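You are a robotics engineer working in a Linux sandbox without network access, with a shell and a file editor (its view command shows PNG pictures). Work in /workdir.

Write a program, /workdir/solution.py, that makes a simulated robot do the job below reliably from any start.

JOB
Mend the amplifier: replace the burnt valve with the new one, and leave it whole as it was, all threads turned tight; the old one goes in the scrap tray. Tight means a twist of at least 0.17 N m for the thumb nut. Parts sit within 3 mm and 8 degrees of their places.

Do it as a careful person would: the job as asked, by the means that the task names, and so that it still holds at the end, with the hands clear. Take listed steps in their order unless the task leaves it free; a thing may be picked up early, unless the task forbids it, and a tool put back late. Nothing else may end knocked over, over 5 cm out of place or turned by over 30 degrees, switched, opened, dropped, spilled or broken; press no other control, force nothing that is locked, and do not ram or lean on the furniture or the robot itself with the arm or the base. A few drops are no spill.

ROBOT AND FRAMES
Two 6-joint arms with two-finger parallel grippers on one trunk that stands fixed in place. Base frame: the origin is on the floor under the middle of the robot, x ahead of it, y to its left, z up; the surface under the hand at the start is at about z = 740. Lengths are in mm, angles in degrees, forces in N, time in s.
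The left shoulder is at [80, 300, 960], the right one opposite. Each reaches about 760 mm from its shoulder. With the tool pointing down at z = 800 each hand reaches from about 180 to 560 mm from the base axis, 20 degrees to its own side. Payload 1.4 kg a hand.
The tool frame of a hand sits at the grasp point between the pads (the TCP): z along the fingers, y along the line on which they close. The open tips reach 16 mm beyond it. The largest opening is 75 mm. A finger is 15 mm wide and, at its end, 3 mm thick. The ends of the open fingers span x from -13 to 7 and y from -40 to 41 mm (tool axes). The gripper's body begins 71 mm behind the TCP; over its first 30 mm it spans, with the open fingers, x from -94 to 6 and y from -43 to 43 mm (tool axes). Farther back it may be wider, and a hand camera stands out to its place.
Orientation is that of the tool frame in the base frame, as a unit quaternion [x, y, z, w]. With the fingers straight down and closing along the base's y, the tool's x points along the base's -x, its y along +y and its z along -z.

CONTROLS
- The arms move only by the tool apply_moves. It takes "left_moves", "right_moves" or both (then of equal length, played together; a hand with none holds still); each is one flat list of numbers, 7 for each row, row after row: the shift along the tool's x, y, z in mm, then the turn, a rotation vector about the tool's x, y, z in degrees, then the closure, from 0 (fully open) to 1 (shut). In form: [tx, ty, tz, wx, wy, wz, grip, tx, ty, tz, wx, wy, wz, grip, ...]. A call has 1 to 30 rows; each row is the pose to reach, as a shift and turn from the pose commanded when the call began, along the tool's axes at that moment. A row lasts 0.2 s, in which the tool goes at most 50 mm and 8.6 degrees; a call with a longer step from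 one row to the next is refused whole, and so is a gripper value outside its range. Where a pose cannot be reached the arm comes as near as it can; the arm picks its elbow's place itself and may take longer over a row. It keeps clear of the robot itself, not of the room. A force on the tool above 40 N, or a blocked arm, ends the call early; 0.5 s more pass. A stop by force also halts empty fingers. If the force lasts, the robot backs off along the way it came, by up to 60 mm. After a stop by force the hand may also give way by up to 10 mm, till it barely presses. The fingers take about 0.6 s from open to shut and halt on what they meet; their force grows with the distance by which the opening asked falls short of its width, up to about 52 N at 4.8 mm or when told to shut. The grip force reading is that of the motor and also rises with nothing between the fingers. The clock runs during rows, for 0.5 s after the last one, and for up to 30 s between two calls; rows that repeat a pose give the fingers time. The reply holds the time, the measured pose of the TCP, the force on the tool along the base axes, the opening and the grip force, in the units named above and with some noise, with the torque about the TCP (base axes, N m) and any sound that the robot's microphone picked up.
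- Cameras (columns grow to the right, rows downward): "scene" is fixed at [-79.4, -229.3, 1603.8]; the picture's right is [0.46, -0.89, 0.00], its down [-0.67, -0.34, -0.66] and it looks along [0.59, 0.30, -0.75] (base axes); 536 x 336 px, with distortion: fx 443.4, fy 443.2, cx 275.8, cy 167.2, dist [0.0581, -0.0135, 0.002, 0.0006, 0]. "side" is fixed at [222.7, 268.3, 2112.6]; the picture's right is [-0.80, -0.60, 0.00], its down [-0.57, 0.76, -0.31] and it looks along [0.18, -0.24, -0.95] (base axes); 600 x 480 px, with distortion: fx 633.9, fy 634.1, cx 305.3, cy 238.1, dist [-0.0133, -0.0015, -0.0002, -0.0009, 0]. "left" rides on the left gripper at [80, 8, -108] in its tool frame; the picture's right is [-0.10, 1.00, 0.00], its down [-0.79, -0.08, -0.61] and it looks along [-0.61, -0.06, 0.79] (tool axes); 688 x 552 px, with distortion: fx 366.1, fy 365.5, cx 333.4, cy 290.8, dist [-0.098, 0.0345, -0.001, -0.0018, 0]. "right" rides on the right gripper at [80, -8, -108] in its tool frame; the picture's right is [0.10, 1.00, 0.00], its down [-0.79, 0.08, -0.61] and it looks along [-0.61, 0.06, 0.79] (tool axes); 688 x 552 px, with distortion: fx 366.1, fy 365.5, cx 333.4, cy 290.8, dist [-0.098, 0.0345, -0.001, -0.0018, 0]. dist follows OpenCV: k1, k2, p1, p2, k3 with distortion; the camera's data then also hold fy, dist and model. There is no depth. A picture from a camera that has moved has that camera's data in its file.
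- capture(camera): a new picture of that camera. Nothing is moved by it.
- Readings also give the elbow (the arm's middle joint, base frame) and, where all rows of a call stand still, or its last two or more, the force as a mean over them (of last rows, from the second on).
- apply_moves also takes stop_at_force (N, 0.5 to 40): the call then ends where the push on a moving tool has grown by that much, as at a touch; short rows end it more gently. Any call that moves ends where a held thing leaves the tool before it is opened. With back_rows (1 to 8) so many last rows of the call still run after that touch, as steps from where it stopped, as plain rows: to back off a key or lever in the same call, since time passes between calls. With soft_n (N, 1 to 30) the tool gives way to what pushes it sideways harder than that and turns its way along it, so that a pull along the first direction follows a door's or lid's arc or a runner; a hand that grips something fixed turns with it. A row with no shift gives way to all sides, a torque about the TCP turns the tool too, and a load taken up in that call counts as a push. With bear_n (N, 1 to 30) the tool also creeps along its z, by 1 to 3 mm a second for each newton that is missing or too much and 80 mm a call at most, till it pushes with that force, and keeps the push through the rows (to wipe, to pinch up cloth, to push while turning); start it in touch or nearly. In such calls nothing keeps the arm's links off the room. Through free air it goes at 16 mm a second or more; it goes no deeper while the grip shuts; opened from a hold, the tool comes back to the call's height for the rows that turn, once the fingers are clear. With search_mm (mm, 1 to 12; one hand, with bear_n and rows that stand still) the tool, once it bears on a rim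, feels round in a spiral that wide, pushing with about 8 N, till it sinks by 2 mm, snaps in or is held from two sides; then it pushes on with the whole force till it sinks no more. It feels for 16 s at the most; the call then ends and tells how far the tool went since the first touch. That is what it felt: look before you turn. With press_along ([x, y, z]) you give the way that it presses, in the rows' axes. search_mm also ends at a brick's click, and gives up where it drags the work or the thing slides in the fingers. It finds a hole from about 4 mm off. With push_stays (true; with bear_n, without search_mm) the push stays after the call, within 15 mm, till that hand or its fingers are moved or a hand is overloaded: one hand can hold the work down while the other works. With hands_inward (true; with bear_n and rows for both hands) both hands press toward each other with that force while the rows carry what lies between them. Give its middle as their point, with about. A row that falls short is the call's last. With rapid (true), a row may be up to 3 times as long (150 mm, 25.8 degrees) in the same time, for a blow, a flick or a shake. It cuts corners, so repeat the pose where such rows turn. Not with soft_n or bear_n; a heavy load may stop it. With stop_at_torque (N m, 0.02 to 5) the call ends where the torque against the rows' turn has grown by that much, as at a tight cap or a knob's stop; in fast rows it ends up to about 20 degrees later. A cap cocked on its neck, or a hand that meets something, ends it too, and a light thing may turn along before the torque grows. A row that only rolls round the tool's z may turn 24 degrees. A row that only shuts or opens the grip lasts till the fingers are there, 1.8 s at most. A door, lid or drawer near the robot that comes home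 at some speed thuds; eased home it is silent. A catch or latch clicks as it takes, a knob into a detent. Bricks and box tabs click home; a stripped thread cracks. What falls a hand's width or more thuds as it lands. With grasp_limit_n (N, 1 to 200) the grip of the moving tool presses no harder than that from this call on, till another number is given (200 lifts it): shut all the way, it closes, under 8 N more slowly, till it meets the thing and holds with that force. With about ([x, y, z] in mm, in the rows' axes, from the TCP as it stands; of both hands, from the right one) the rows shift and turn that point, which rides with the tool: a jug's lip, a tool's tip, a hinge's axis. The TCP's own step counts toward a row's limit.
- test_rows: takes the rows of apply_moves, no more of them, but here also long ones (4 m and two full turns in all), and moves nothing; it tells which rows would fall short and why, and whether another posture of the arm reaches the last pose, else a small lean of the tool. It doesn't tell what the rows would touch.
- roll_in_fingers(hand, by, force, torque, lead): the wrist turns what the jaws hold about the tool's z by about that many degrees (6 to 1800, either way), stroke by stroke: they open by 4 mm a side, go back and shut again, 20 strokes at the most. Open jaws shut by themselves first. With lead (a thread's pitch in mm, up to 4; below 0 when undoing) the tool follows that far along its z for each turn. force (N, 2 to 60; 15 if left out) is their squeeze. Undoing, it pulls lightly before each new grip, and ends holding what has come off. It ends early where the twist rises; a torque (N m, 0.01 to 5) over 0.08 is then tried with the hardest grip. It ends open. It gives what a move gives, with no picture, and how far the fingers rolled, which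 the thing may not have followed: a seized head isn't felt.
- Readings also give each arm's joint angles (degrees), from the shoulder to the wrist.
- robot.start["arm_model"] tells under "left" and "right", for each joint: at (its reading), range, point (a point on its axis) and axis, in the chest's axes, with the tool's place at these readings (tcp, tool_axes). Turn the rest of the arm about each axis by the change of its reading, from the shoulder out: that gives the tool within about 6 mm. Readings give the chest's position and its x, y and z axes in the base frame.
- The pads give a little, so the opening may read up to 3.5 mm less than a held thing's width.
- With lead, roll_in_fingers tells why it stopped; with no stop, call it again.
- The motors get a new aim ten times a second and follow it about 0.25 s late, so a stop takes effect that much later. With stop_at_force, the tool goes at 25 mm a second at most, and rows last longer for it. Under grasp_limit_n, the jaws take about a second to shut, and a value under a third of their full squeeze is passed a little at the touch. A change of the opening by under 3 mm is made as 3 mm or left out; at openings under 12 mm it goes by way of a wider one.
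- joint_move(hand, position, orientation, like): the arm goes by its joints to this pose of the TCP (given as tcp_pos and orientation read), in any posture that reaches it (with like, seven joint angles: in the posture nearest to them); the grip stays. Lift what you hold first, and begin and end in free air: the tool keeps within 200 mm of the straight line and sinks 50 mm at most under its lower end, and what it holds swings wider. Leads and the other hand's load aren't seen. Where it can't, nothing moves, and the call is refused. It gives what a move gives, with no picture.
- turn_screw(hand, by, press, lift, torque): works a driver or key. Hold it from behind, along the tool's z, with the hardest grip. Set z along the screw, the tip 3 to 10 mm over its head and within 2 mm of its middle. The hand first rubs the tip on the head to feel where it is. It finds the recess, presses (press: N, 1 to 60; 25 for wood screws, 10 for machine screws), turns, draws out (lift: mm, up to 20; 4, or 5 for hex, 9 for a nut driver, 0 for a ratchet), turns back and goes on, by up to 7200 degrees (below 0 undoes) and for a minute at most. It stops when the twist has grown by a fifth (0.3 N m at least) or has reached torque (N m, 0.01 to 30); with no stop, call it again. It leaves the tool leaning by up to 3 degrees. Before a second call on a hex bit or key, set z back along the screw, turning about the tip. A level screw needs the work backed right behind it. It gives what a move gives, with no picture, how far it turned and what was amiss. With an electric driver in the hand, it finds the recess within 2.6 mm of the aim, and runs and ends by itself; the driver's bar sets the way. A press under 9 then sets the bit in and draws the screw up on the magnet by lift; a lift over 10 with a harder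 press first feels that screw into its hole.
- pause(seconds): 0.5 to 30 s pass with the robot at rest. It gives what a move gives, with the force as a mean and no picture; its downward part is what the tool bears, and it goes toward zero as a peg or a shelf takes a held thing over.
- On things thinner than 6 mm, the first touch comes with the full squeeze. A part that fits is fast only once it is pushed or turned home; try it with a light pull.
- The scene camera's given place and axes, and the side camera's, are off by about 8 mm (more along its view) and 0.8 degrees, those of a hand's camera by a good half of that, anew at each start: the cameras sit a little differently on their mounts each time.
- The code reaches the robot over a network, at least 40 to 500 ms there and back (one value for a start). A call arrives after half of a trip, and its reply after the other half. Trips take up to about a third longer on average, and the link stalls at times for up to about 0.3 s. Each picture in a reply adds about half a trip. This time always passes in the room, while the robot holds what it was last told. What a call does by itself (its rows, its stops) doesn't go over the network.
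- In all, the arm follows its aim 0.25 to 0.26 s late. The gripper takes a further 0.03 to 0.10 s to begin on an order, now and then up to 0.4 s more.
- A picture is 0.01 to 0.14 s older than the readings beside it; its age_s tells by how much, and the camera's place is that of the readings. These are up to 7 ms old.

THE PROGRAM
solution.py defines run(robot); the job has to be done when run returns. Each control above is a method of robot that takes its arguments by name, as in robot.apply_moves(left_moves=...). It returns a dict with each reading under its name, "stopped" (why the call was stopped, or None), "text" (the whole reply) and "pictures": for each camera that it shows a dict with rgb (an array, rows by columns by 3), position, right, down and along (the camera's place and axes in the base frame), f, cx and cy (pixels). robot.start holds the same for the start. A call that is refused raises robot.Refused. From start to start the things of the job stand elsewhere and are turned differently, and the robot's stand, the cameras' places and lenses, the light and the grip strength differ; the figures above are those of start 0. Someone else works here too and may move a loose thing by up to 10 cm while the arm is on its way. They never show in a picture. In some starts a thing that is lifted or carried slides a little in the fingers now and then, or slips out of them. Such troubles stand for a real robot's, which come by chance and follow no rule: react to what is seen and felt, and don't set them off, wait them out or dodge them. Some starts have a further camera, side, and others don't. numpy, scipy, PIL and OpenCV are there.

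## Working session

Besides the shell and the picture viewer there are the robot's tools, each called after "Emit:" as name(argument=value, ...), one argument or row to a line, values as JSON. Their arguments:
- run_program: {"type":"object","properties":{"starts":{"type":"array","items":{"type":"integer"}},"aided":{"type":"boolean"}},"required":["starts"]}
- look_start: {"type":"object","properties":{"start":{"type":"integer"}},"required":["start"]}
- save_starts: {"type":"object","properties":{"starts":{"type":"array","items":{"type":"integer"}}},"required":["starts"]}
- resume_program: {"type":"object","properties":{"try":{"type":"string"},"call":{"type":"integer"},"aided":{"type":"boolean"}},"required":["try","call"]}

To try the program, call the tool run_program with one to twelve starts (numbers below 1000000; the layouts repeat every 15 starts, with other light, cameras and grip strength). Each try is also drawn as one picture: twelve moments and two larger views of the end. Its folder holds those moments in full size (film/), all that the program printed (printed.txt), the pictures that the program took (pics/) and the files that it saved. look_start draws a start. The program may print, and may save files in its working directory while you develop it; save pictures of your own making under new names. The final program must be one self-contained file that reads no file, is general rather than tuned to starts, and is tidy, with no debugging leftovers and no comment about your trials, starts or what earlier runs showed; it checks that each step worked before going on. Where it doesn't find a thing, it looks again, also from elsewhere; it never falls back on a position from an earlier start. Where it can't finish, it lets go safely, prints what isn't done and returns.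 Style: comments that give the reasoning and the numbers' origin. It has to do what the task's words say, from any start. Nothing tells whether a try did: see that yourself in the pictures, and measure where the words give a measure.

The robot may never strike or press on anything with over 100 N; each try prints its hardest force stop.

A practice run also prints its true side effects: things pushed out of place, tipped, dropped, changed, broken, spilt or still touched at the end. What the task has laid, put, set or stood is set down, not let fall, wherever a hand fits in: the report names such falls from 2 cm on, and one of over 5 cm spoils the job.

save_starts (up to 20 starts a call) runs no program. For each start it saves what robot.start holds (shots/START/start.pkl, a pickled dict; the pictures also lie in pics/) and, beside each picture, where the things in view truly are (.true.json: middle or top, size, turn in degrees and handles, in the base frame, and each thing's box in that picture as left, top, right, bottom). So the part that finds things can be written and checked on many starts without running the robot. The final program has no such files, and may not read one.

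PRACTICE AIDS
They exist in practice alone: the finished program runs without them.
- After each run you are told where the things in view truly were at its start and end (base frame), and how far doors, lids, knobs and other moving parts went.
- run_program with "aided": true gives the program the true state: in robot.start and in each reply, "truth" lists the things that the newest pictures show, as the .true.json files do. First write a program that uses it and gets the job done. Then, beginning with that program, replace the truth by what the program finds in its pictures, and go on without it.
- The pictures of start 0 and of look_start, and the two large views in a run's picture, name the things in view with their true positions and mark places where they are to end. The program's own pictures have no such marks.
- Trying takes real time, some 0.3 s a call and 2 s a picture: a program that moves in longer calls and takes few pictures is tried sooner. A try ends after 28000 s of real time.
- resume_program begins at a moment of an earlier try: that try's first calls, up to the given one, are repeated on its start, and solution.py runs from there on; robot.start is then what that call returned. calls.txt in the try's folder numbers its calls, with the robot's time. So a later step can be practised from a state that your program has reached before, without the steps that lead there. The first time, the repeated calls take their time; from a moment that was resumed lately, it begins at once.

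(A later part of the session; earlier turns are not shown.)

```bash
cd /workdir && ls && cat build.py && cat dev/wrap.py && cat src/10_geometry.py
```

```text
build.py
dev
pics
runs
shots
solution.py
src
start0
v
"""build.py [replay_run upto] -> dev solution.py ; build.py final -> clean solution.py ; build.py off RUN [upto] -> offline replay in /workdir/off"""
import sys,glob,ast,os,shutil
src=''.join(open(f).read() for f in sorted(glob.glob('/workdir/src/*.py')))
a=sys.argv[1:]
def dev(rep,upto): return src+open('/workdir/dev/wrap.py').read().replace('REPLAY',repr(rep)).replace('UPTO',str(upto))
if a[:1]==['final']:
    lines=src.split('\n');drop=set()
    for n in ast.walk(ast.parse(src)):
        if isinstance(n,ast.Expr) and isinstance(n.value,ast.Call) and getattr(n.value.func,'id','') in('LOG','SHOW'): drop|=set(range(n.lineno-1,n.end_lineno))
    out='\n'.join(l for i,l in enumerate(lines) if i not in drop);ast.parse(out);assert 'TRUTH' not in out
    open('/workdir/solution.py','w').write(out)
elif a[:1]==['off']:
    shutil.rmtree('/workdir/off',ignore_errors=True);os.makedirs('/workdir/off');os.chdir('/workdir/off')
    open('off.py','w').write(dev(a[1],int(a[2]) if a[2:] else 10**9));import runpy;runpy.run_path('off.py')['run'](None)
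else:
    open('/workdir/solution.py','w').write(dev(a[0] if a else None,int(a[1]) if a else 0))
open('/workdir/dev/sol.py','w').write(dev(None,0))


# ======== development wrapper
import pickle as _pk, os as _os, time as _time, traceback as _tb
np.set_printoptions(precision=2, suppress=True, linewidth=200)
_W = dict(n=0, quiet=False, t=0, f=None, shown=0, truth=None)
def LOG(*a):
    if _W["f"] is None: _W["f"] = open("log.txt", "w")
    a = [round(float(x), 2) if isinstance(x, (float, np.floating)) else x for x in a]
    print("[%d %.0fs]" % (_W["n"], _W["t"]), *a, file=_W["f"], flush=True)
def TRUTH(name):
    return [t for t in _W["truth"] or [] if name in t["name"]]
def SHOW(tag, view, found, *more):
    im = cv2.LUT(view.rgb[..., ::-1].copy(), (255 * (np.arange(256) / 255) ** .7).astype(np.uint8))
    cv2.drawContours(im, cv2.findContours(view.hidden, cv2.RETR_LIST, cv2.CHAIN_APPROX_SIMPLE)[0], -1, (120, 60, 0), 1)
    for f in (found,) + more:
        if f:
            for p, w, s in zip(view.project(apply(f.motion, f.outline.points)), f.weights, f.seen):
                if s: cv2.circle(im, tuple(np.int32(p * 16)), 10, (0, 255, 0) if w > .25 else (255, 0, 255), -1, cv2.LINE_AA, 4)
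    _os.makedirs("dbg", exist_ok=True); _W["shown"] += 1
    cv2.imwrite("dbg/%04d_%03d_%s.jpg" % (_W["n"], _W["shown"], tag), im, [1, 93])
class _Done(BaseException): pass
class _Robot:
    def __init__(s, robot, replay=None, upto=0):
        s.robot, s.log, s.upto = robot, [], upto
        s.old = _pk.load(open("/workdir/runs/%s/log.pkl" % replay, "rb")) if replay else None
        s.start = s.old["start"] if replay else robot.start
        s.Refused = robot.Refused if robot else RuntimeError
        _W["truth"] = s.start.get("truth")
    def __getattr__(s, name):
        def call(**kw):
            _W["n"] += 1
            if _W["n"] <= s.upto:
                if _W["n"] > len(s.old["log"]): raise _Done()
                e = s.old["log"][_W["n"] - 1]
                assert e["name"] == name, ("replay differs", _W["n"], e["name"], name)
                r = e["r"]
            elif s.robot is None: raise _Done()
            else:
                try: r = getattr(s.robot, name)(**kw)
                except s.Refused as x: r = dict(refused=str(x))
            s.log.append(dict(name=name, kw=kw, r=r))
            if "refused" in r: LOG("REFUSED", name, r["refused"]); raise s.Refused(r["refused"])
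            _W["t"] = r.get("time", _W["t"]); _W["truth"] = r.get("truth", _W["truth"])
            x = [l for l in r["text"].split("\n") if not l.startswith(("left_", "right_", "chest", "time", "taken")) and "joints allow" not in l]
            if x: LOG("  TEXT", name, x)
            return r
        return call
_run = run
def run(robot, replay=REPLAY, upto=UPTO):
    r = _Robot(robot, replay, upto); t = _time.time()
    try: _run(r)
    except _Done: LOG("replay ends")
    except Exception: LOG(_tb.format_exc()); print(_tb.format_exc()[-600:])
    finally:
        LOG("real time", _time.time() - t)
        if robot: _pk.dump(dict(start=r.start, log=r.log), open("log.pkl", "wb"))
"""Replace the amplifier's burnt valve.  Lengths in mm, angles in degrees, forces in N."""
import cv2
import numpy as np
from numpy.linalg import inv, norm
from scipy.spatial.transform import Rotation

TABLE = 740.0
UP = np.array([0.0, 0.0, 1.0])


class Trouble(Exception):
    """A step did not work out."""


# ---------------------------------------------------------------- frames

def rot(x=0.0, y=0.0, z=0.0):
    """Rotation matrix of a rotation vector."""
    return cv2.Rodrigues(np.radians([float(x), float(y), float(z)]))[0]


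def rotvec(R):
    return Rotation.from_matrix(R[..., :3, :3]).as_rotvec(degrees=True)


def frame(p=(0, 0, 0), R=None):
    T = np.eye(4)
    T[:3, 3] = p
    if R is not None:
        T[:3, :3] = R
    return T


def placed(x, y, yaw, z=0.0):
    return frame((x, y, z), rot(z=yaw))


def apply(T, points):
    return np.asarray(points, float) @ T[:3, :3].T + T[:3, 3]


def unit(v):
    return v / np.maximum(norm(v, axis=-1, keepdims=True), 1e-9)


def wrap(angle):
    return (angle + 180) % 360 - 180


def bearing(v):
    return float(np.degrees(np.arctan2(v[1], v[0])))


def heading(angle):
    return np.array([np.cos(np.radians(angle)), np.sin(np.radians(angle)), 0.0])


def between(a, b):
    """Angle between two directions."""
    return float(np.degrees(np.arccos(np.clip(unit(a) @ unit(b), -1, 1))))


def motion(x, pivot):
    """Rigid motion: a turn by x[3:] about the pivot, then a shift by x[:3]."""
    R = rot(*x[3:])
    return frame(pivot - R @ pivot + x[:3], R)


def motion_of(M, pivot):
    return np.r_[apply(M, pivot) - pivot, rotvec(M)]


def raised(T, dz):
    return frame(dz * UP) @ T


def blend(T0, T1, count):
    """Poses on the straight way from T0 to T1, without T0."""
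    turn = rotvec(T1 @ inv(T0))
    return [frame(T0[:3, 3] + s * (T1[:3, 3] - T0[:3, 3]), rot(*(s * turn)) @ T0[:3, :3])
            for s in np.arange(1, count + 1) / count]


def attitude(yaw, pitch, lean=0.0):
    """Tool axes.  With all three zero the fingers point down and the camera is behind them (-x);
    pitch swings the fingers forward about their closing line, lean swings them sideways."""
    return rot(z=yaw) @ rot(x=lean) @ rot(y=-pitch) @ np.diag([-1.0, 1.0, -1.0])


# ---------------------------------------------------------------- kinematics
# The chain of robot.start["arm_model"] with the upper arm upright and the forearm level, both arms
# counted the same way round: base yaw, shoulder, elbow, wrist pitch, wrist yaw, roll.

SIDE = {"left": 1, "right": -1}
LINKS = np.array([[0, 0, 0], [20, 0, 0], [0, 0, 264], [245, 0, 60], [74, 0, 0], [0, 0, 0]], float)
AXES = (2, 1, 1, 1, 2, 0)
FLANGE = frame((166.3, 0, -44), rot(y=90))
LOW = np.array([-148, -88, -88, -88, -88, -118.0])
HIGH = np.array([148, 118, 85, 88, 88, 118.0])


def shoulder(hand):
    return np.array([60.0, 300.0 * SIDE[hand], 960.0])


def chain(hand, q):
    """Frames of the six joints and the tool, for one or many sets of joint angles."""
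    q = np.radians(q)
    T = np.broadcast_to(frame(shoulder(hand)), q.shape[:-1] + (4, 4))
    frames = []
    for j, axis in enumerate(AXES):
        step = np.array(np.broadcast_to(frame(LINKS[j]), T.shape))
        a, b = (axis + 1) % 3, (axis + 2) % 3
        step[..., a, a] = step[..., b, b] = np.cos(q[..., j])
        step[..., b, a] = np.sin(q[..., j])
        step[..., a, b] = -step[..., b, a]
        T = T @ step
        frames.append(T)
    return np.stack(frames + [T @ FLANGE], -3)


def forward(hand, q):
    return chain(hand, q)[..., 6, :, :]


def inverse(hand, T):
    """Elbow-up joint angles of one or many tool poses; NaN beyond the arm's length."""
    F = np.asarray(T) @ inv(FLANGE)
    wrist = F[..., :3, 3] - shoulder(hand)
    yaw = np.arctan2(wrist[..., 1], wrist[..., 0])
    out = np.stack([np.cos(yaw), np.sin(yaw), 0 * yaw], -1)
    across = np.stack([-np.sin(yaw), np.cos(yaw), 0 * yaw], -1)
    along = F[..., :3, 0]
    swing = np.arcsin(np.clip((along * across).sum(-1), -1, 1))
    dip = (np.arctan2(-along[..., 2], (along * out).sum(-1)) + np.pi / 2) % (2 * np.pi) - np.pi / 2
    r = (wrist * out).sum(-1) - LINKS[1, 0] - LINKS[4, 0] * np.cos(dip)
    h = wrist[..., 2] + LINKS[4, 0] * np.sin(dip)
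    a, b, d = norm(LINKS[2]), norm(LINKS[3]), np.hypot(r, h)
    with np.errstate(invalid="ignore"):
        upper = np.pi / 2 - np.arctan2(h, r) - np.arccos((a * a + d * d - b * b) / (2 * a * d))
        elbow = np.arcsin((a * a + b * b - d * d) / (2 * a * b)) + np.arctan2(LINKS[3, 2], LINKS[3, 0])
    normal = out * np.sin(dip)[..., None] + UP * np.cos(dip)[..., None]
    roll = np.arctan2((F[..., :3, 1] * normal).sum(-1), (F[..., :3, 2] * normal).sum(-1))
    return np.degrees(np.stack([yaw, upper, elbow, dip - upper - elbow, swing, roll], -1))


def slack(q):
    """Degrees left to the nearest joint limit.  The elbow is straight at -76 degrees; from -62 on
    small corrections of the tool would need large ones of the joints, so that counts as a limit."""
    left = np.minimum(np.minimum(q - LOW, HIGH - q).min(-1), q[..., 2] + 62)
    return np.nan_to_num(left, nan=-99.0)


def jacobian(hand, q):
    """Rows: the tool's shift (m) and turn (rad) for one radian of each joint."""
    F = chain(hand, q)
    axes = F[np.arange(6), :3, AXES]
    return np.c_[np.cross(axes, (F[6, :3, 3] - F[:6, :3, 3]) / 1000), axes]
```

```bash
cd /workdir && cat src/20_vision.py
```

```text
# ---------------------------------------------------------------- edge fitting
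# Things are modelled as boxes and cylinders.  Their visible edges are projected into a picture and
# moved till they lie on colour steps of the expected kind.

# Typical RGB of each material's top and side faces; only the ratios between them are used.
COLOURS = {
    "table": ((160, 108, 62), (160, 108, 62)), "red": ((100, 48, 48), (85, 42, 32)),
    "dark": ((60, 56, 54), (44, 36, 32)), "cream": ((165, 145, 110), (165, 145, 110)),
    "brass": ((160, 122, 45), (105, 68, 20)), "steel": ((170, 160, 150), (110, 95, 85)),
    "slot": ((28, 20, 18), (28, 20, 18)), "white": ((190, 180, 165), (150, 135, 120)),
    "ply": ((190, 150, 90), (125, 90, 45)), "hole": ((100, 70, 35), (100, 70, 35)),
    "yellow": ((135, 105, 18), (110, 80, 12)), "glass": ((110, 92, 76), (110, 92, 76)),
    "black": ((45, 41, 39), (45, 41, 39)),
}


def features(rgb):
    """Log brightness, red over green, green over blue: their steps don't depend on light or cast."""
    r, g, b = np.moveaxis(np.log(np.asarray(rgb, np.float32) + 12), -1, 0)
    return np.stack([0.3 * (r + g), 1.6 * (r - g), 1.2 * (g - b)], -1)


FACE_FEATURES = features(np.reshape(list(COLOURS.values()), (-1, 3)))
FACE_INDEX = {name: 2 * i for i, name in enumerate(COLOURS)}


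class View:
    """A picture with its camera; pose is the camera's frame (right, down, along)."""

    def __init__(self, picture):
        self.rgb = picture["rgb"]
        self.height, self.width = self.rgb.shape[:2]
        self.K = np.array([[picture["f"], 0, picture["cx"]],
                           [0, picture.get("fy", picture["f"]), picture["cy"]], [0, 0, 1]])
        self.dist = np.array(picture.get("dist", np.zeros(5)), float)
        u, _, v = np.linalg.svd(np.c_[picture["right"], picture["down"], picture["along"]])
        self.pose = frame(picture["position"], u @ v)
        self.hidden = np.zeros((self.height, self.width), np.uint8)
        self.smooth = cv2.GaussianBlur(self.rgb.astype(np.float32), (0, 0), 0.7)
        self.features = features(self.smooth)
        self.slopes = {}

    @property
    def eye(self):
        return self.pose[:3, 3]

    def project(self, points):
        c = apply(inv(self.pose), points)
        x, y = np.moveaxis(c[..., :2] / np.maximum(c[..., 2:], 1e-3), -1, 0)
        k1, k2, p1, p2, k3 = self.dist
        r = np.minimum(x * x + y * y, 2.2)    # the lens polynomial only holds inside the picture
        g = 1 + r * (k1 + r * (k2 + r * k3))
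        u = x * g + 2 * p1 * x * y + p2 * (r + 2 * x * x)
        v = y * g + p1 * (r + 2 * y * y) + 2 * p2 * x * y
        return np.stack([self.K[0, 0] * u + self.K[0, 2], self.K[1, 1] * v + self.K[1, 2]], -1)

    def rays(self, pixels):
        n = cv2.undistortPointsIter(np.reshape(pixels, (-1, 1, 2)).astype(float), self.K, self.dist,
                                    None, None, (cv2.TERM_CRITERIA_COUNT, 20, 0)).reshape(-1, 2)
        return unit(np.c_[n, np.ones(len(n))] @ self.pose[:3, :3].T)

    def at_height(self, pixels, z):
        d = self.rays(pixels)
        return self.eye + d * ((z - self.eye[2]) / np.minimum(d[:, 2:], -1e-3))

    def sample(self, image, pixels, outside=0):
        p = np.atleast_3d(pixels).astype(np.float32) if pixels.ndim == 3 else pixels[None].astype(np.float32)
        how = cv2.INTER_NEAREST if image.dtype == np.uint8 else cv2.INTER_LINEAR
        got = cv2.remap(image, p[..., 0], p[..., 1], how, borderValue=outside)
        return got if pixels.ndim == 3 else got[0]

    def shows(self, pixels):
        """Which pixels are inside the picture and not covered by the hand."""
        return self.sample(self.hidden, pixels, 1) == 0

    def slope_table(self, blur):
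        """Direction of the colour gradient at each pixel, blurred and flattened, with an empty border."""
        if not self.slopes:
            soft = cv2.GaussianBlur(self.features, (0, 0), 1.0)
            g = np.concatenate([cv2.Sobel(soft, cv2.CV_32F, 1, 0), cv2.Sobel(soft, cv2.CV_32F, 0, 1)], 2) / 8
            g /= np.sqrt((g * g).sum(2, keepdims=True) + 0.035 ** 2)    # wood grain stays below 0.035
            g[self.hidden > 0] = 0
            self.slopes[0] = g
        if blur not in self.slopes:
            soft = cv2.GaussianBlur(self.slopes[0], (0, 0), blur)
            self.slopes[blur] = np.pad(soft, ((1, 1), (1, 1), (0, 0))).reshape(-1, 6)
        return self.slopes[blur]

    def edge_score(self, pixels, expected, blur):
        """How well each set of pixels lies on gradients like the expected ones."""
        u, v = np.moveaxis(np.clip(pixels + 1.5, 0, (self.width + 1, self.height + 1)).astype(np.int32), -1, 0)
        return np.einsum("zpk,pk->z", self.slope_table(blur).take(v * (self.width + 2) + u, 0), expected)


class Body:
    """A rigid thing.  Solids are (material, box) with box = (x0, x1, y0, y1, z0, z1) or (material,
    cylinder) with cylinder = (x, y, radius, z0, z1).  Material None only hides what lies behind."""

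    def __init__(self, solids, pose=None, step=3.0):
        self.solids, self.step = solids, step
        self.pose = np.eye(4) if pose is None else pose
        parts = [part for k, (material, size) in enumerate(solids) if material for part in self.rims(k, size)]
        self.fixed_edges = parts

    def rims(self, k, size):
        if len(size) == 5:
            x, y, r, z0, z1 = size
            a = np.linspace(0, 2 * np.pi, max(10, int(9 * r / self.step)), endpoint=False)
            for z in (z0, z1) if z1 - z0 > 1 else (z1,):
                yield k, np.c_[x + r * np.cos(a), y + r * np.sin(a), z + 0 * a], np.c_[-np.sin(a), np.cos(a), 0 * a]
            return
        spans = np.reshape(size, (3, 2))
        faces = [s if s[1] - s[0] > 1 else s[1:] for s in spans]
        for a, (lo, hi) in enumerate(spans):
            if hi - lo > 5:
                t = np.linspace(lo + 2.5, hi - 2.5, max(1, int((hi - lo - 2) / self.step)))
                for u in faces[(a + 1) % 3]:
                    for v in faces[(a + 2) % 3]:
                        yield k, np.roll(np.c_[t, u + 0 * t, v + 0 * t], a, 1), np.tile(np.eye(3)[a], (len(t), 1))

    def edges(self, eye):
        """Points and directions of all edges, with the cylinders' outlines as seen from the eye."""
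        ex, ey, _ = apply(inv(self.pose), eye)
        parts = list(self.fixed_edges)
        for k, (material, size) in enumerate(self.solids):
            if material and len(size) == 5 and size[4] - size[3] > 4:
                x, y, r, z0, z1 = size
                z = np.arange(z0 + 1.5, z1 - 1, 0.7 * self.step)
                half = np.degrees(np.arccos(r / max(np.hypot(ex - x, ey - y), r)))
                for angle in bearing((ex - x, ey - y)) + np.array([-half, half]):
                    parts.append((k, (x, y, 0) + r * heading(angle) + z[:, None] * UP, np.tile(UP, (len(z), 1))))
        solid = np.concatenate([np.full(len(p), k) for k, p, _ in parts])
        return (apply(self.pose, np.vstack([p for _, p, _ in parts])),
                np.vstack([d for _, _, d in parts]) @ self.pose[:3, :3].T, solid)

    def intercept(self, eye, rays, depth, face):
        """Shorten depth, and note the face, where a ray meets this body first."""
        o, d = apply(inv(self.pose), eye), rays @ self.pose[:3, :3]
        d = np.where(np.abs(d) < 1e-9, 1e-9, d)
        for material, size in self.solids:
            if len(size) == 6:
                t = np.sort((np.reshape(size, (3, 2)) - o[:, None]) / d[:, :, None], 2)
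                enter, leave, cap = t[:, :, 0].max(1), t[:, :, 1].min(1), t[:, 2, 0]
            else:
                c = o[:2] - size[:2]
                a, b = (d[:, :2] ** 2).sum(1), d[:, :2] @ c
                root = np.sqrt(np.maximum(b * b - a * (c @ c - size[2] ** 2), 0))
                cap, end = np.sort((np.array(size[3:]) - o[2]) / d[:, 2:], 1).T
                enter, leave = np.maximum((-b - root) / a, cap), np.minimum((-b + root) / a, end)
            hit = (enter < leave) & (enter > 0) & (enter < depth)
            depth[hit] = enter[hit]
            face[hit] = FACE_INDEX[material] + (cap < enter)[hit] if material else -1


def cast(bodies, eye, rays):
    """Distance to, and face index of, what each ray meets first; the table if nothing else."""
    depth = np.where(rays[:, 2] < -0.02, (TABLE - eye[2]) / np.minimum(rays[:, 2], -0.02), 5000.0)
    face = np.zeros(len(rays), int)
    for body in bodies:
        body.intercept(eye, rays, depth, face)
    return depth, face


class Outline:
    """The visible edge points of some bodies, with the normal and the colour step of each."""

    def __init__(self, view, bodies, others=(), border=0):
        found = [body.edges(view.eye) for body in bodies]
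        points, tangents, solid = (np.concatenate(part) for part in zip(*found))
        body = np.concatenate([np.full(len(part[0]), i) for i, part in enumerate(found)])
        rays, distance = unit(points - view.eye), norm(points - view.eye, axis=1)
        across = np.cross(rays, tangents)
        aside = unit(across) * 1.5 / view.K[0, 0]
        (t1, f1), (t2, f2) = (cast([*bodies, *others], view.eye, unit(rays + s * aside)) for s in (1, -1))
        step = FACE_FEATURES[f1] - FACE_FEATURES[f2]
        pixels = view.project(points)
        keep = ((np.abs(np.minimum(t1, t2) - distance) < 1.5 + 4.5 * distance / view.K[0, 0])
                & (f1 >= 0) & (f2 >= 0) & (norm(step, axis=1) > 0.05) & (norm(across, axis=1) > 0.25)
                & (rays @ view.pose[:3, 2] > 0.4) & (pixels > 3 - border).all(1)
                & (pixels < np.array([view.width, view.height]) - 4 + border).all(1))
        self.points, self.steps, pixels = points[keep], unit(step[keep]), pixels[keep]
        self.body, self.solid = body[keep], solid[keep]
        along = unit(view.project(self.points + 0.2 * tangents[keep]) - pixels)
        self.normals = along[:, ::-1] * (-1, 1)
        side = view.project(self.points + 0.2 * unit(across[keep])) - pixels
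        self.normals *= np.sign((side * self.normals).sum(1))[:, None]

    def gradients(self):
        return (self.normals[:, :, None] * self.steps[:, None, :]).reshape(-1, 6).astype(np.float32)


def pixel_jacobian(view, points, pivot):
    here = view.project(points)
    return np.stack([view.project(apply(motion(d, pivot), points)) - here for d in 0.02 * np.eye(6)], -1) / 0.02


def rough_guesses(view, outline, spread, pivot):
    """The few best of some thousand random motions, narrowed down on ever sharper gradients."""
    rng = np.random.default_rng(0)
    some = rng.permutation(len(outline.points))[:260]
    pixels, expected = view.project(outline.points[some]), outline.gradients()[some]
    J = pixel_jacobian(view, outline.points[some], pivot) @ spread
    across = np.einsum("pi,pik->pk", outline.normals[some], J)
    metric = across.T @ across / len(across)    # z @ metric @ z: mean square shift of the edges in pixels
    size = spread.shape[1]
    guesses = rng.normal(size=(2400, size)) * rng.choice([0.5, 1, 1, 1], (2400, 1))
    for blur, reach, keep in ((4, 4, 40), (4, 2.5, 30), (2, 1.5, 20), (2, 1, 12), (1, 0.6, 4)):
        moved = pixels + (guesses @ J.reshape(-1, size).T).reshape(len(guesses), -1, 2)
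        ranked = guesses[np.argsort(-view.edge_score(moved, expected, blur))[:600]]
        best = []
        while len(ranked) and len(best) < keep:
            best.append(ranked[0])
            d = ranked - ranked[0]
            ranked = ranked[((d @ metric) * d).sum(1) > max(1.3 * reach, 2.5) ** 2]
        jitter = np.linalg.cholesky(inv(metric / reach ** 2 + 4 * np.eye(size)))
        guesses = np.vstack([best, np.repeat(best, 35, 0) + rng.normal(size=(35 * len(best), size)) @ jitter.T])
    return best


def edge_candidates(view, pixels, outline, reach):
    """Along each normal: where the picture's edges lie (pixels) and how like the expected step they are."""
    t = np.arange(-reach - 1, reach + 1.01, 0.5)
    line = pixels[:, None] + t[None, :, None] * outline.normals[:, None]
    along = 1.2 * (outline.normals[:, ::-1] * (-1, 1))[:, None]
    colour, plain = (sum(view.sample(image, line + s * along) for s in (-1, 0, 1)) / 3
                     for image in (view.features, view.smooth))
    seen = view.shows(line).all(1) & view.shows(line[:, [0, -1]] + 2 * along).all(1)
    step = (colour[:, 2:] - colour[:, :-2])[:, 1:-1]
    size = norm(step, axis=2) + 1e-6
    likeness = np.clip(np.einsum("ptk,pk->pt", step, outline.steps) / size, 0, 1) ** 2 * np.minimum(size / 0.06, 1)
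    # The place comes from the plain values, as the logarithm would pull it to the dark side.
    slope = norm(plain[:, 2:] - plain[:, :-2], axis=2)
    a, b, c = slope[:, :-2], slope[:, 1:-1], slope[:, 2:]
    peak = (b > a) & (b >= c) & (size > 0.018) & seen[:, None]
    place = t[2:-2] + 0.25 * peak * (a - c) / np.minimum(a - 2 * b + c, -1e-6)
    return place, peak * likeness * np.sqrt(b / (b.max(1, keepdims=True) + 1e-6)), seen


class Fit:
    """Robust least squares for the motion spread @ z (z of unit variance) of an outline."""

    # Edges are found to half a pixel, but some eight neighbouring points share each error.
    VARIANCE = 0.5 ** 2 * 8

    def __init__(self, view, outline, spread, pivot, z, reaches):
        rows = np.arange(len(outline.points))
        for reach in reaches:
            points = apply(motion(spread @ z, pivot), outline.points)
            place, likeness, self.seen = edge_candidates(view, view.project(points), outline, reach)
            full = np.einsum("pi,pik->pk", outline.normals, pixel_jacobian(view, points, pivot))
            J, dz = full @ spread, np.zeros(len(z))
            for width in np.maximum(reach * np.array([0.5, 0.35, 0.25, 0.2, 0.2]), 0.6):
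                weights = likeness / (1 + ((place - (J @ dz)[:, None]) / width) ** 2) ** 2
                pick = weights.argmax(1)
                self.weights, target = weights[rows, pick], place[rows, pick]
                A = J.T * self.weights / self.VARIANCE
                dz = np.linalg.solve(A @ J + np.eye(len(z)), A @ target - z)
            z = z + dz
        self.z, self.outline, self.residuals = z, outline, target - J @ dz
        self.information = (full.T * self.weights) @ full / self.VARIANCE
        self.motion = motion(spread @ z, pivot)
        self.support = float(self.weights.sum())
        self.quality = self.support / max(int(self.seen.sum()), 12)


def fit(view, bodies, spread, pivot, others=(), wide=True):
    """The motion that lays the bodies on the picture, or None if they are out of view.
    spread: six deviations (shift, turn about the pivot) or a root of their covariance."""
    spread = np.diag(spread) if np.ndim(spread) == 1 else spread
    spread, pivot = spread[:, spread.any(0)].astype(float), np.array(pivot, float)
    outline = Outline(view, bodies, others, 30 if wide else 0)
    if len(outline.points) < 8:
        return None
    guesses = rough_guesses(view, outline, spread, pivot) if wide else [np.zeros(spread.shape[1])]
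    best = max((Fit(view, outline, spread, pivot, z, (5, 2.5)) for z in guesses),
               key=lambda f: f.support - 0.5 * f.z @ f.z)
    # What is visible, and where cylinders have their outline, has changed with the motion.
    before = [body.pose for body in bodies]
    for body in bodies:
        body.pose = best.motion @ body.pose
    outline = Outline(view, bodies, others)
    for body, pose in zip(bodies, before):
        body.pose = pose
    if len(outline.points) < 8:
        return None
    outline.points = apply(inv(best.motion), outline.points)
    return Fit(view, outline, spread, pivot, best.z, (3, 2))
```

```bash
cd /workdir && cat src/30_arm.py
```

```text
# ---------------------------------------------------------------- the arm

# Spheres round the moving parts: (frame of the chain, centre, radius).  The fingers' spheres are
# given for the shut finger on the +y side; sizes are those of the task's text and of the hand's pictures.
FINGER_SPHERES = [((0.5, 1.5, 10), 6.5), ((-5, 3, -2), 10), ((-12, 5, -20), 16), ((-8, 10, -46), 15),
                  ((-36, 8, -44), 18), ((-66, 8, -60), 16), ((-88, 8, -66), 11)]
ARM_SPHERES = ([(6, (x, y, -80), 17) for x in (-78, -56, -32, -8) for y in (-30, 0, 30)]
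               + [(6, (-44, 0, z), 32) for z in (-105, -135, -166)]
               + [(6, (85, 0, -115), 21), (6, (50, 0, -113), 12), (6, (15, 0, -110), 12)]
               + [(3, (74, 0, 55), 42), (3, (0, 0, 0), 45), (3, (30, 0, 45), 38), (2, (0, 0, 0), 55)]
               + [(2, (x, 0, 60), 38) for x in (60, 120, 185)])
# What the hand's camera sees of a finger and of the rail behind it, as corners in the tool frame.
FINGER_CORNERS = [(6, 0, 16), (6, 2.5, 16), (-5, 0, 16), (-5, 2.5, 16), (-50, 0, -40), (-90, 0, -61),
                  (-90, 24, -61), (4, 24, -61), (4, 0, -61), (4, 18, -38), (4, 0, -75), (4, 24, -75)]
FINGER_TIP = np.array([6.0, 1.0, 16.0])
FULL_OPENING = 75.0


def box_distance(points, pose, box):
    """Signed distance of points from a box."""
    p, spans = apply(inv(pose), points), np.reshape(box, (3, 2))
    d = np.maximum(spans[:, 0] - p, p - spans[:, 1])
    return norm(np.maximum(d, 0), axis=-1) + np.minimum(d.max(-1), 0)


class Arm:
    """One arm.  Its readings are off by offsets of the joints, of its foot and of the hand, which
    are learnt from pictures; all poses that go in and out of this class are true ones."""

    # Deviations of these offsets (six joints, foot, hand shift, hand turn) before any picture: the
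    # task names 2 to 6 degrees for the hand, nearly all from the wrist.  The foot's yaw and level
    # place can't be told from the work's place, so they stay zero.
    UNKNOWN = np.array([0.01, 1, 1, 3, 3, 3, 0.01, 0.01, 6, 8, 8, 8, 0.5, 0.5, 0.5])
    # Play of the gears: a joint trails its motor by this much.
    BACKLASH = np.array([0.24, 0.08, 0.03, 0.03, 0.08, 0.1])

    def __init__(self, robot, hand):
        self.robot, self.hand = robot, hand
        self.errors = np.zeros(15)
        self.trail = np.zeros(6)
        self.read(robot.start)
        self.aim, self.aim_known = self.q.copy(), False
        self.closure = 0.0
        self.load = []    # spheres (centre, radius) of what is held, in the tool frame
        self.given_mount = inv(self.reading) @ View(robot.start["pictures"][hand]).pose
        self.mount = self.given_mount.copy()    # the camera as seen from the real fingers
        # Friction stops each joint this far short of its aim, going down and going up.
        self.dead = np.array([[0.5, 1.1, 0.9, 0.9, 0.8, 0.9]] * 2)

    # -- readings and the error model

    def read(self, reply):
        side, key = SIDE[self.hand], self.hand + "_"
        j = reply[key + "joint angles"]
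        joints = np.array([-side * j[0], j[1], j[3] - 90, j[4], side * (j[5] - 90), -side * j[6]])
        # The place is read finely, the attitude is rounded both ways it is given: take their mean.
        turn = Rotation.from_quat(reply[key + "orientation"]).as_matrix()
        turn = rot(*0.6 * rotvec(forward(self.hand, joints)[:3, :3] @ turn.T)) @ turn
        self.reading = frame(reply[key + "tcp_pos"], turn)
        q = inverse(self.hand, self.reading)
        q = q if np.abs(q - joints).max() < 1 else joints
        if hasattr(self, "q"):
            self.trail = np.clip(self.trail - (q - self.q), -self.BACKLASH, self.BACKLASH)
        self.q, self.reply = q, reply
        self.opening = reply[key + "opening"]

    def camera_pose(self, q, errors):
        return (frame(errors[6:9]) @ forward(self.hand, q + errors[:6])
                @ frame(errors[9:12], rot(*errors[12:])) @ self.given_mount)

    def hand_offset(self):
        return frame(self.errors[9:12], rot(*self.errors[12:])) @ self.given_mount @ inv(self.mount)

    def pose_at(self, q):
        return self.camera_pose(q, self.errors) @ inv(self.mount)

    @property
    def joints(self):
        return self.q + self.trail

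    @property
    def pose(self):
        return self.pose_at(self.joints)

    def joints_for(self, poses):
        flange = frame(-self.errors[6:9]) @ np.asarray(poses) @ inv(self.hand_offset())
        return inverse(self.hand, flange) - self.errors[:6]

    def look(self):
        """A picture from the hand, placed by the error model, with the hand itself masked."""
        view = View(self.robot.capture(camera=self.hand)["pictures"][self.hand])
        view.pose = self.camera_pose(self.joints, self.errors)
        pose = self.pose
        for side in (1, -1):
            corners = (np.array(FINGER_CORNERS) + (0, self.opening / 2, 0)) * (1, side, 1)
            cv2.fillConvexPoly(view.hidden, cv2.convexHull(np.int32(view.project(apply(pose, corners)))), 1)
        rail = view.project(apply(pose, [(-70, -45, -64), (-70, 45, -64), (0, -45, -62), (0, 45, -62)]))
        view.hidden[int(rail[2:, 1].min()) - 8:] = 1
        margin = 7 if self.mount is not None and (self.mount != self.given_mount).any() else 45
        view.hidden = cv2.dilate(view.hidden, np.ones((margin, margin), np.uint8))
        return view

    # -- clearance

    def spheres(self, q, opening=None):
        """Centres (poses x spheres x 3) and radii of the arm, the fingers and the load."""
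        half = (self.opening if opening is None else opening) / 2
        parts = ARM_SPHERES + [(6, c, r) for c, r in self.load] + [
            (6, (x, side * (y + half), z), r) for (x, y, z), r in FINGER_SPHERES for side in (1, -1)]
        frames = frame(self.errors[6:9]) @ chain(self.hand, np.atleast_2d(q) + self.errors[:6])
        frames[:, 6] = frames[:, 6] @ self.hand_offset()
        index, centres, radii = (np.array(part) for part in zip(*parts))
        return np.einsum("nsij,sj->nsi", frames[:, index, :3], np.c_[centres, np.ones(len(index))]), radii

    def clearance(self, q, obstacles, opening=None, table=True):
        """Least gap to the obstacles (pose, box) and the table for each set of joint angles."""
        centres, radii = self.spheres(np.nan_to_num(q), opening)
        gaps = [box_distance(centres, pose, box) for pose, box in obstacles]
        if table:
            gaps.append(centres[..., 2] - TABLE)
        return np.where(slack(np.atleast_2d(q)) > 1, (np.min(gaps, 0) - radii).min(1), -99.0)

    def route(self, goal, obstacles, gap):
        """Joint waypoints to the goal: straight if that is clear, else by the shortest of many detours."""
        start = np.clip(self.q, LOW + 1.5, HIGH - 1.5)
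        ends = self.clearance(np.array([start, goal]), obstacles)

        def clear(a, b, first, last):
            # Near its ends a way need not be clearer than these ends are.
            count = int(np.abs(b - a).max() / 2.5) + 2
            s = np.linspace(0, 1, count)
            need = np.minimum.reduce([gap + 0 * s, first - 2 + 1.2 * s * count, last - 2 + 1.2 * (1 - s) * count])
            return (self.clearance(a + s[:, None] * (b - a), obstacles) >= need).all()

        if clear(start, goal, *ends):
            return [goal]
        rng = np.random.default_rng(0)
        weight = np.array([1.5, 1.5, 1.2, 0.7, 0.6, 0.4])
        vias = (start + rng.random((1500, 1)) * (goal - start)
                + rng.normal(size=(1500, 6)) / weight * rng.uniform(4, 30, (1500, 1)))
        vias = vias[self.clearance(vias, obstacles) > gap + 5]
        vias = vias[np.argsort(norm((vias - start) * weight, axis=1) + norm((vias - goal) * weight, axis=1))]
        outward, inward = [], []
        for via in vias[:150].tolist() + vias[150::4].tolist():
            via = np.array(via)
            out, back = clear(start, via, ends[0], 99), clear(via, goal, 99, ends[1])
            if out and back:
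                return [via, goal]
            outward += [via] * int(out)
            inward += [via] * int(back)
        for a in outward[:25]:
            for b in inward[:25]:
                if clear(a, b, 99, 99):
                    return [a, b, goal]
        raise Trouble("no clear way for the arm")

    # -- moving

    def send(self, aims, **options):
        """Play joint aims, one a row.  Steps that are too long for a row are split."""
        aims = np.clip(aims, LOW + 0.6, HIGH - 0.6)
        poses, last = [], self.aim
        for aim in aims:
            count = 1
            while True:
                part = forward(self.hand, np.linspace(last, aim, count + 1))
                steps = inv(part[:-1]) @ part[1:]
                if norm(steps[:, :3, 3], axis=1).max() < 40 and norm(rotvec(steps), axis=1).max() < 8.3:
                    break
                count += 1
            poses += list(part[1:])
            last = aim
        origin = forward(self.hand, self.aim)
        for first in range(0, len(poses), 30):
            steps = inv(origin) @ np.array(poses[first:first + 30])
            rows = np.c_[steps[:, :3, 3], rotvec(steps), np.full(len(steps), self.closure)]
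            self.read(self.robot.apply_moves(**{self.hand + "_moves": rows.ravel().tolist()}, **options))
            origin = poses[first:first + 30][-1]
            if self.reply["stopped"] or "out of reach" in self.reply["text"]:
                self.aim, self.aim_known = self.q.copy(), False
                raise Trouble("the arm stopped: %s" % (self.reply["stopped"] or "out of reach"))
        self.aim = last

    def renew_aim(self):
        """Rows count from the last aim, which is unknown at the start and after a stop: set it anew."""
        self.read(self.robot.joint_move(hand=self.hand, position=self.reading[:3, 3].tolist(),
                                        orientation=Rotation.from_matrix(self.reading[:3, :3]).as_quat().tolist()))

    def lead(self, way):
        """How far the aim has to run ahead of joints that move the given way (-1 to 1 each)."""
        return way * np.where(way > 0, self.dead[1], self.dead[0])

    def run_joints(self, path, push=0.0, learn=True, **options):
        """Follow joint angles, with the aim ahead by the friction and by a steady push."""
        path = np.asarray(path)
        if not (slack(path) > -1).all():
            raise Trouble("a pose is out of reach")
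        steps = np.diff(np.vstack([self.joints, path]), axis=0)
        way, trail, aims = np.zeros(6), self.trail, []
        for q, step in zip(path, steps):
            way = np.clip(way + step / 0.12, -1, 1)
            trail = np.clip(trail - step, -self.BACKLASH, self.BACKLASH)
            aims.append(q - trail + self.lead(way))
        before = self.q
        self.send(np.array(aims + aims[-1:]) + push, **options)
        if learn:
            for j in np.flatnonzero((np.abs(way) == 1) & (way * (self.q - before) > 0.5)):
                short = np.clip(way[j] * (self.aim[j] - self.q[j]), 0, 2.2)
                self.dead[int(way[j] > 0), j] += 0.4 * (short - self.dead[int(way[j] > 0), j])

    def travel(self, goal, obstacles, gap=15):
        """Go to a pose through free air."""
        if not self.aim_known:
            self.aim, self.aim_known = inverse(self.hand, self.reading), True
            self.renew_aim()
        goal = self.joints_for(goal)
        if slack(goal) < 0:
            raise Trouble("a pose is out of reach")
        for q in self.route(goal, obstacles, gap):
            # The last bit is taken slowly, so that the joints don't coast past it.
            near = q - (q - self.joints) * min(0.5, 1.5 / max(np.abs(q - self.joints).max(), 1e-6))
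            self.run_joints([near, q])

    def follow(self, poses, **options):
        self.run_joints(self.joints_for(poses), **options)

    def line(self, goal, step=8.0, **options):
        """Go straight to a pose, step mm a row."""
        far = max(norm(goal[:3, 3] - self.pose[:3, 3]) / step, norm(rotvec(goal @ inv(self.pose))) / (0.6 * step))
        self.follow(blend(self.pose, goal, int(far) + 1), **options)

    def settle(self, goal, point=(0, 0, 0), within=0.4, tries=6):
        """Creep onto a pose till the given point of the tool is right; returns what is left in mm."""
        extra, last_way = np.zeros(6), np.zeros(6)
        for attempt in range(tries + 1):
            miss = motion_of(goal @ inv(self.pose), apply(self.pose, point))
            if attempt == tries or (norm(miss[:3]) < within and norm(miss[3:]) < 0.6):
                break
            # Joints move in small jerks.  Mend the place rather than the attitude, with few joints.
            J = jacobian(self.hand, self.q).T
            J[:3] = np.radians(1000 * J[:3] + np.cross(J[3:].T, apply(self.pose, point) - self.pose[:3, 3]).T)
            weight = np.array([1, 1, 1, 0.8, 0.8, 0.8])
            moving = np.ones(6, bool)
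            for _ in range(5):
                A = J * moving * weight[:, None]
                step = np.linalg.solve(A.T @ A + 0.15 * np.eye(6), A.T @ (miss * weight))
                idle = moving & (np.abs(step) < 0.035)
                if not idle.any():
                    break
                moving[np.argmin(np.where(idle, np.abs(step), 9))] = False
            way = np.sign(step) * moving
            extra *= way == last_way
            target = self.q + step + np.where(moving, self.trail + way * self.BACKLASH, 0)
            self.send([target + self.lead(way) + way * extra])
            extra += np.clip(way * (target - self.q), -0.2, 0.25)
            last_way = way
        return float(norm(miss[:3]))

    def relax(self):
        """Take the aim back to where the joints are, so that they push on nothing."""
        self.send([self.q + (self.dead[1] - self.dead[0]) / 2])

    def open_to(self, opening):
        self.closure = float(np.clip(1 - opening / FULL_OPENING, 0, 1))
        self.send([self.aim])

    def grip(self, force):
        """Shut with a limited force; returns the opening."""
        self.closure = 1.0
        self.send([self.q + (self.dead[1] - self.dead[0]) / 2] * 2, grasp_limit_n=force)
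        return self.opening
```

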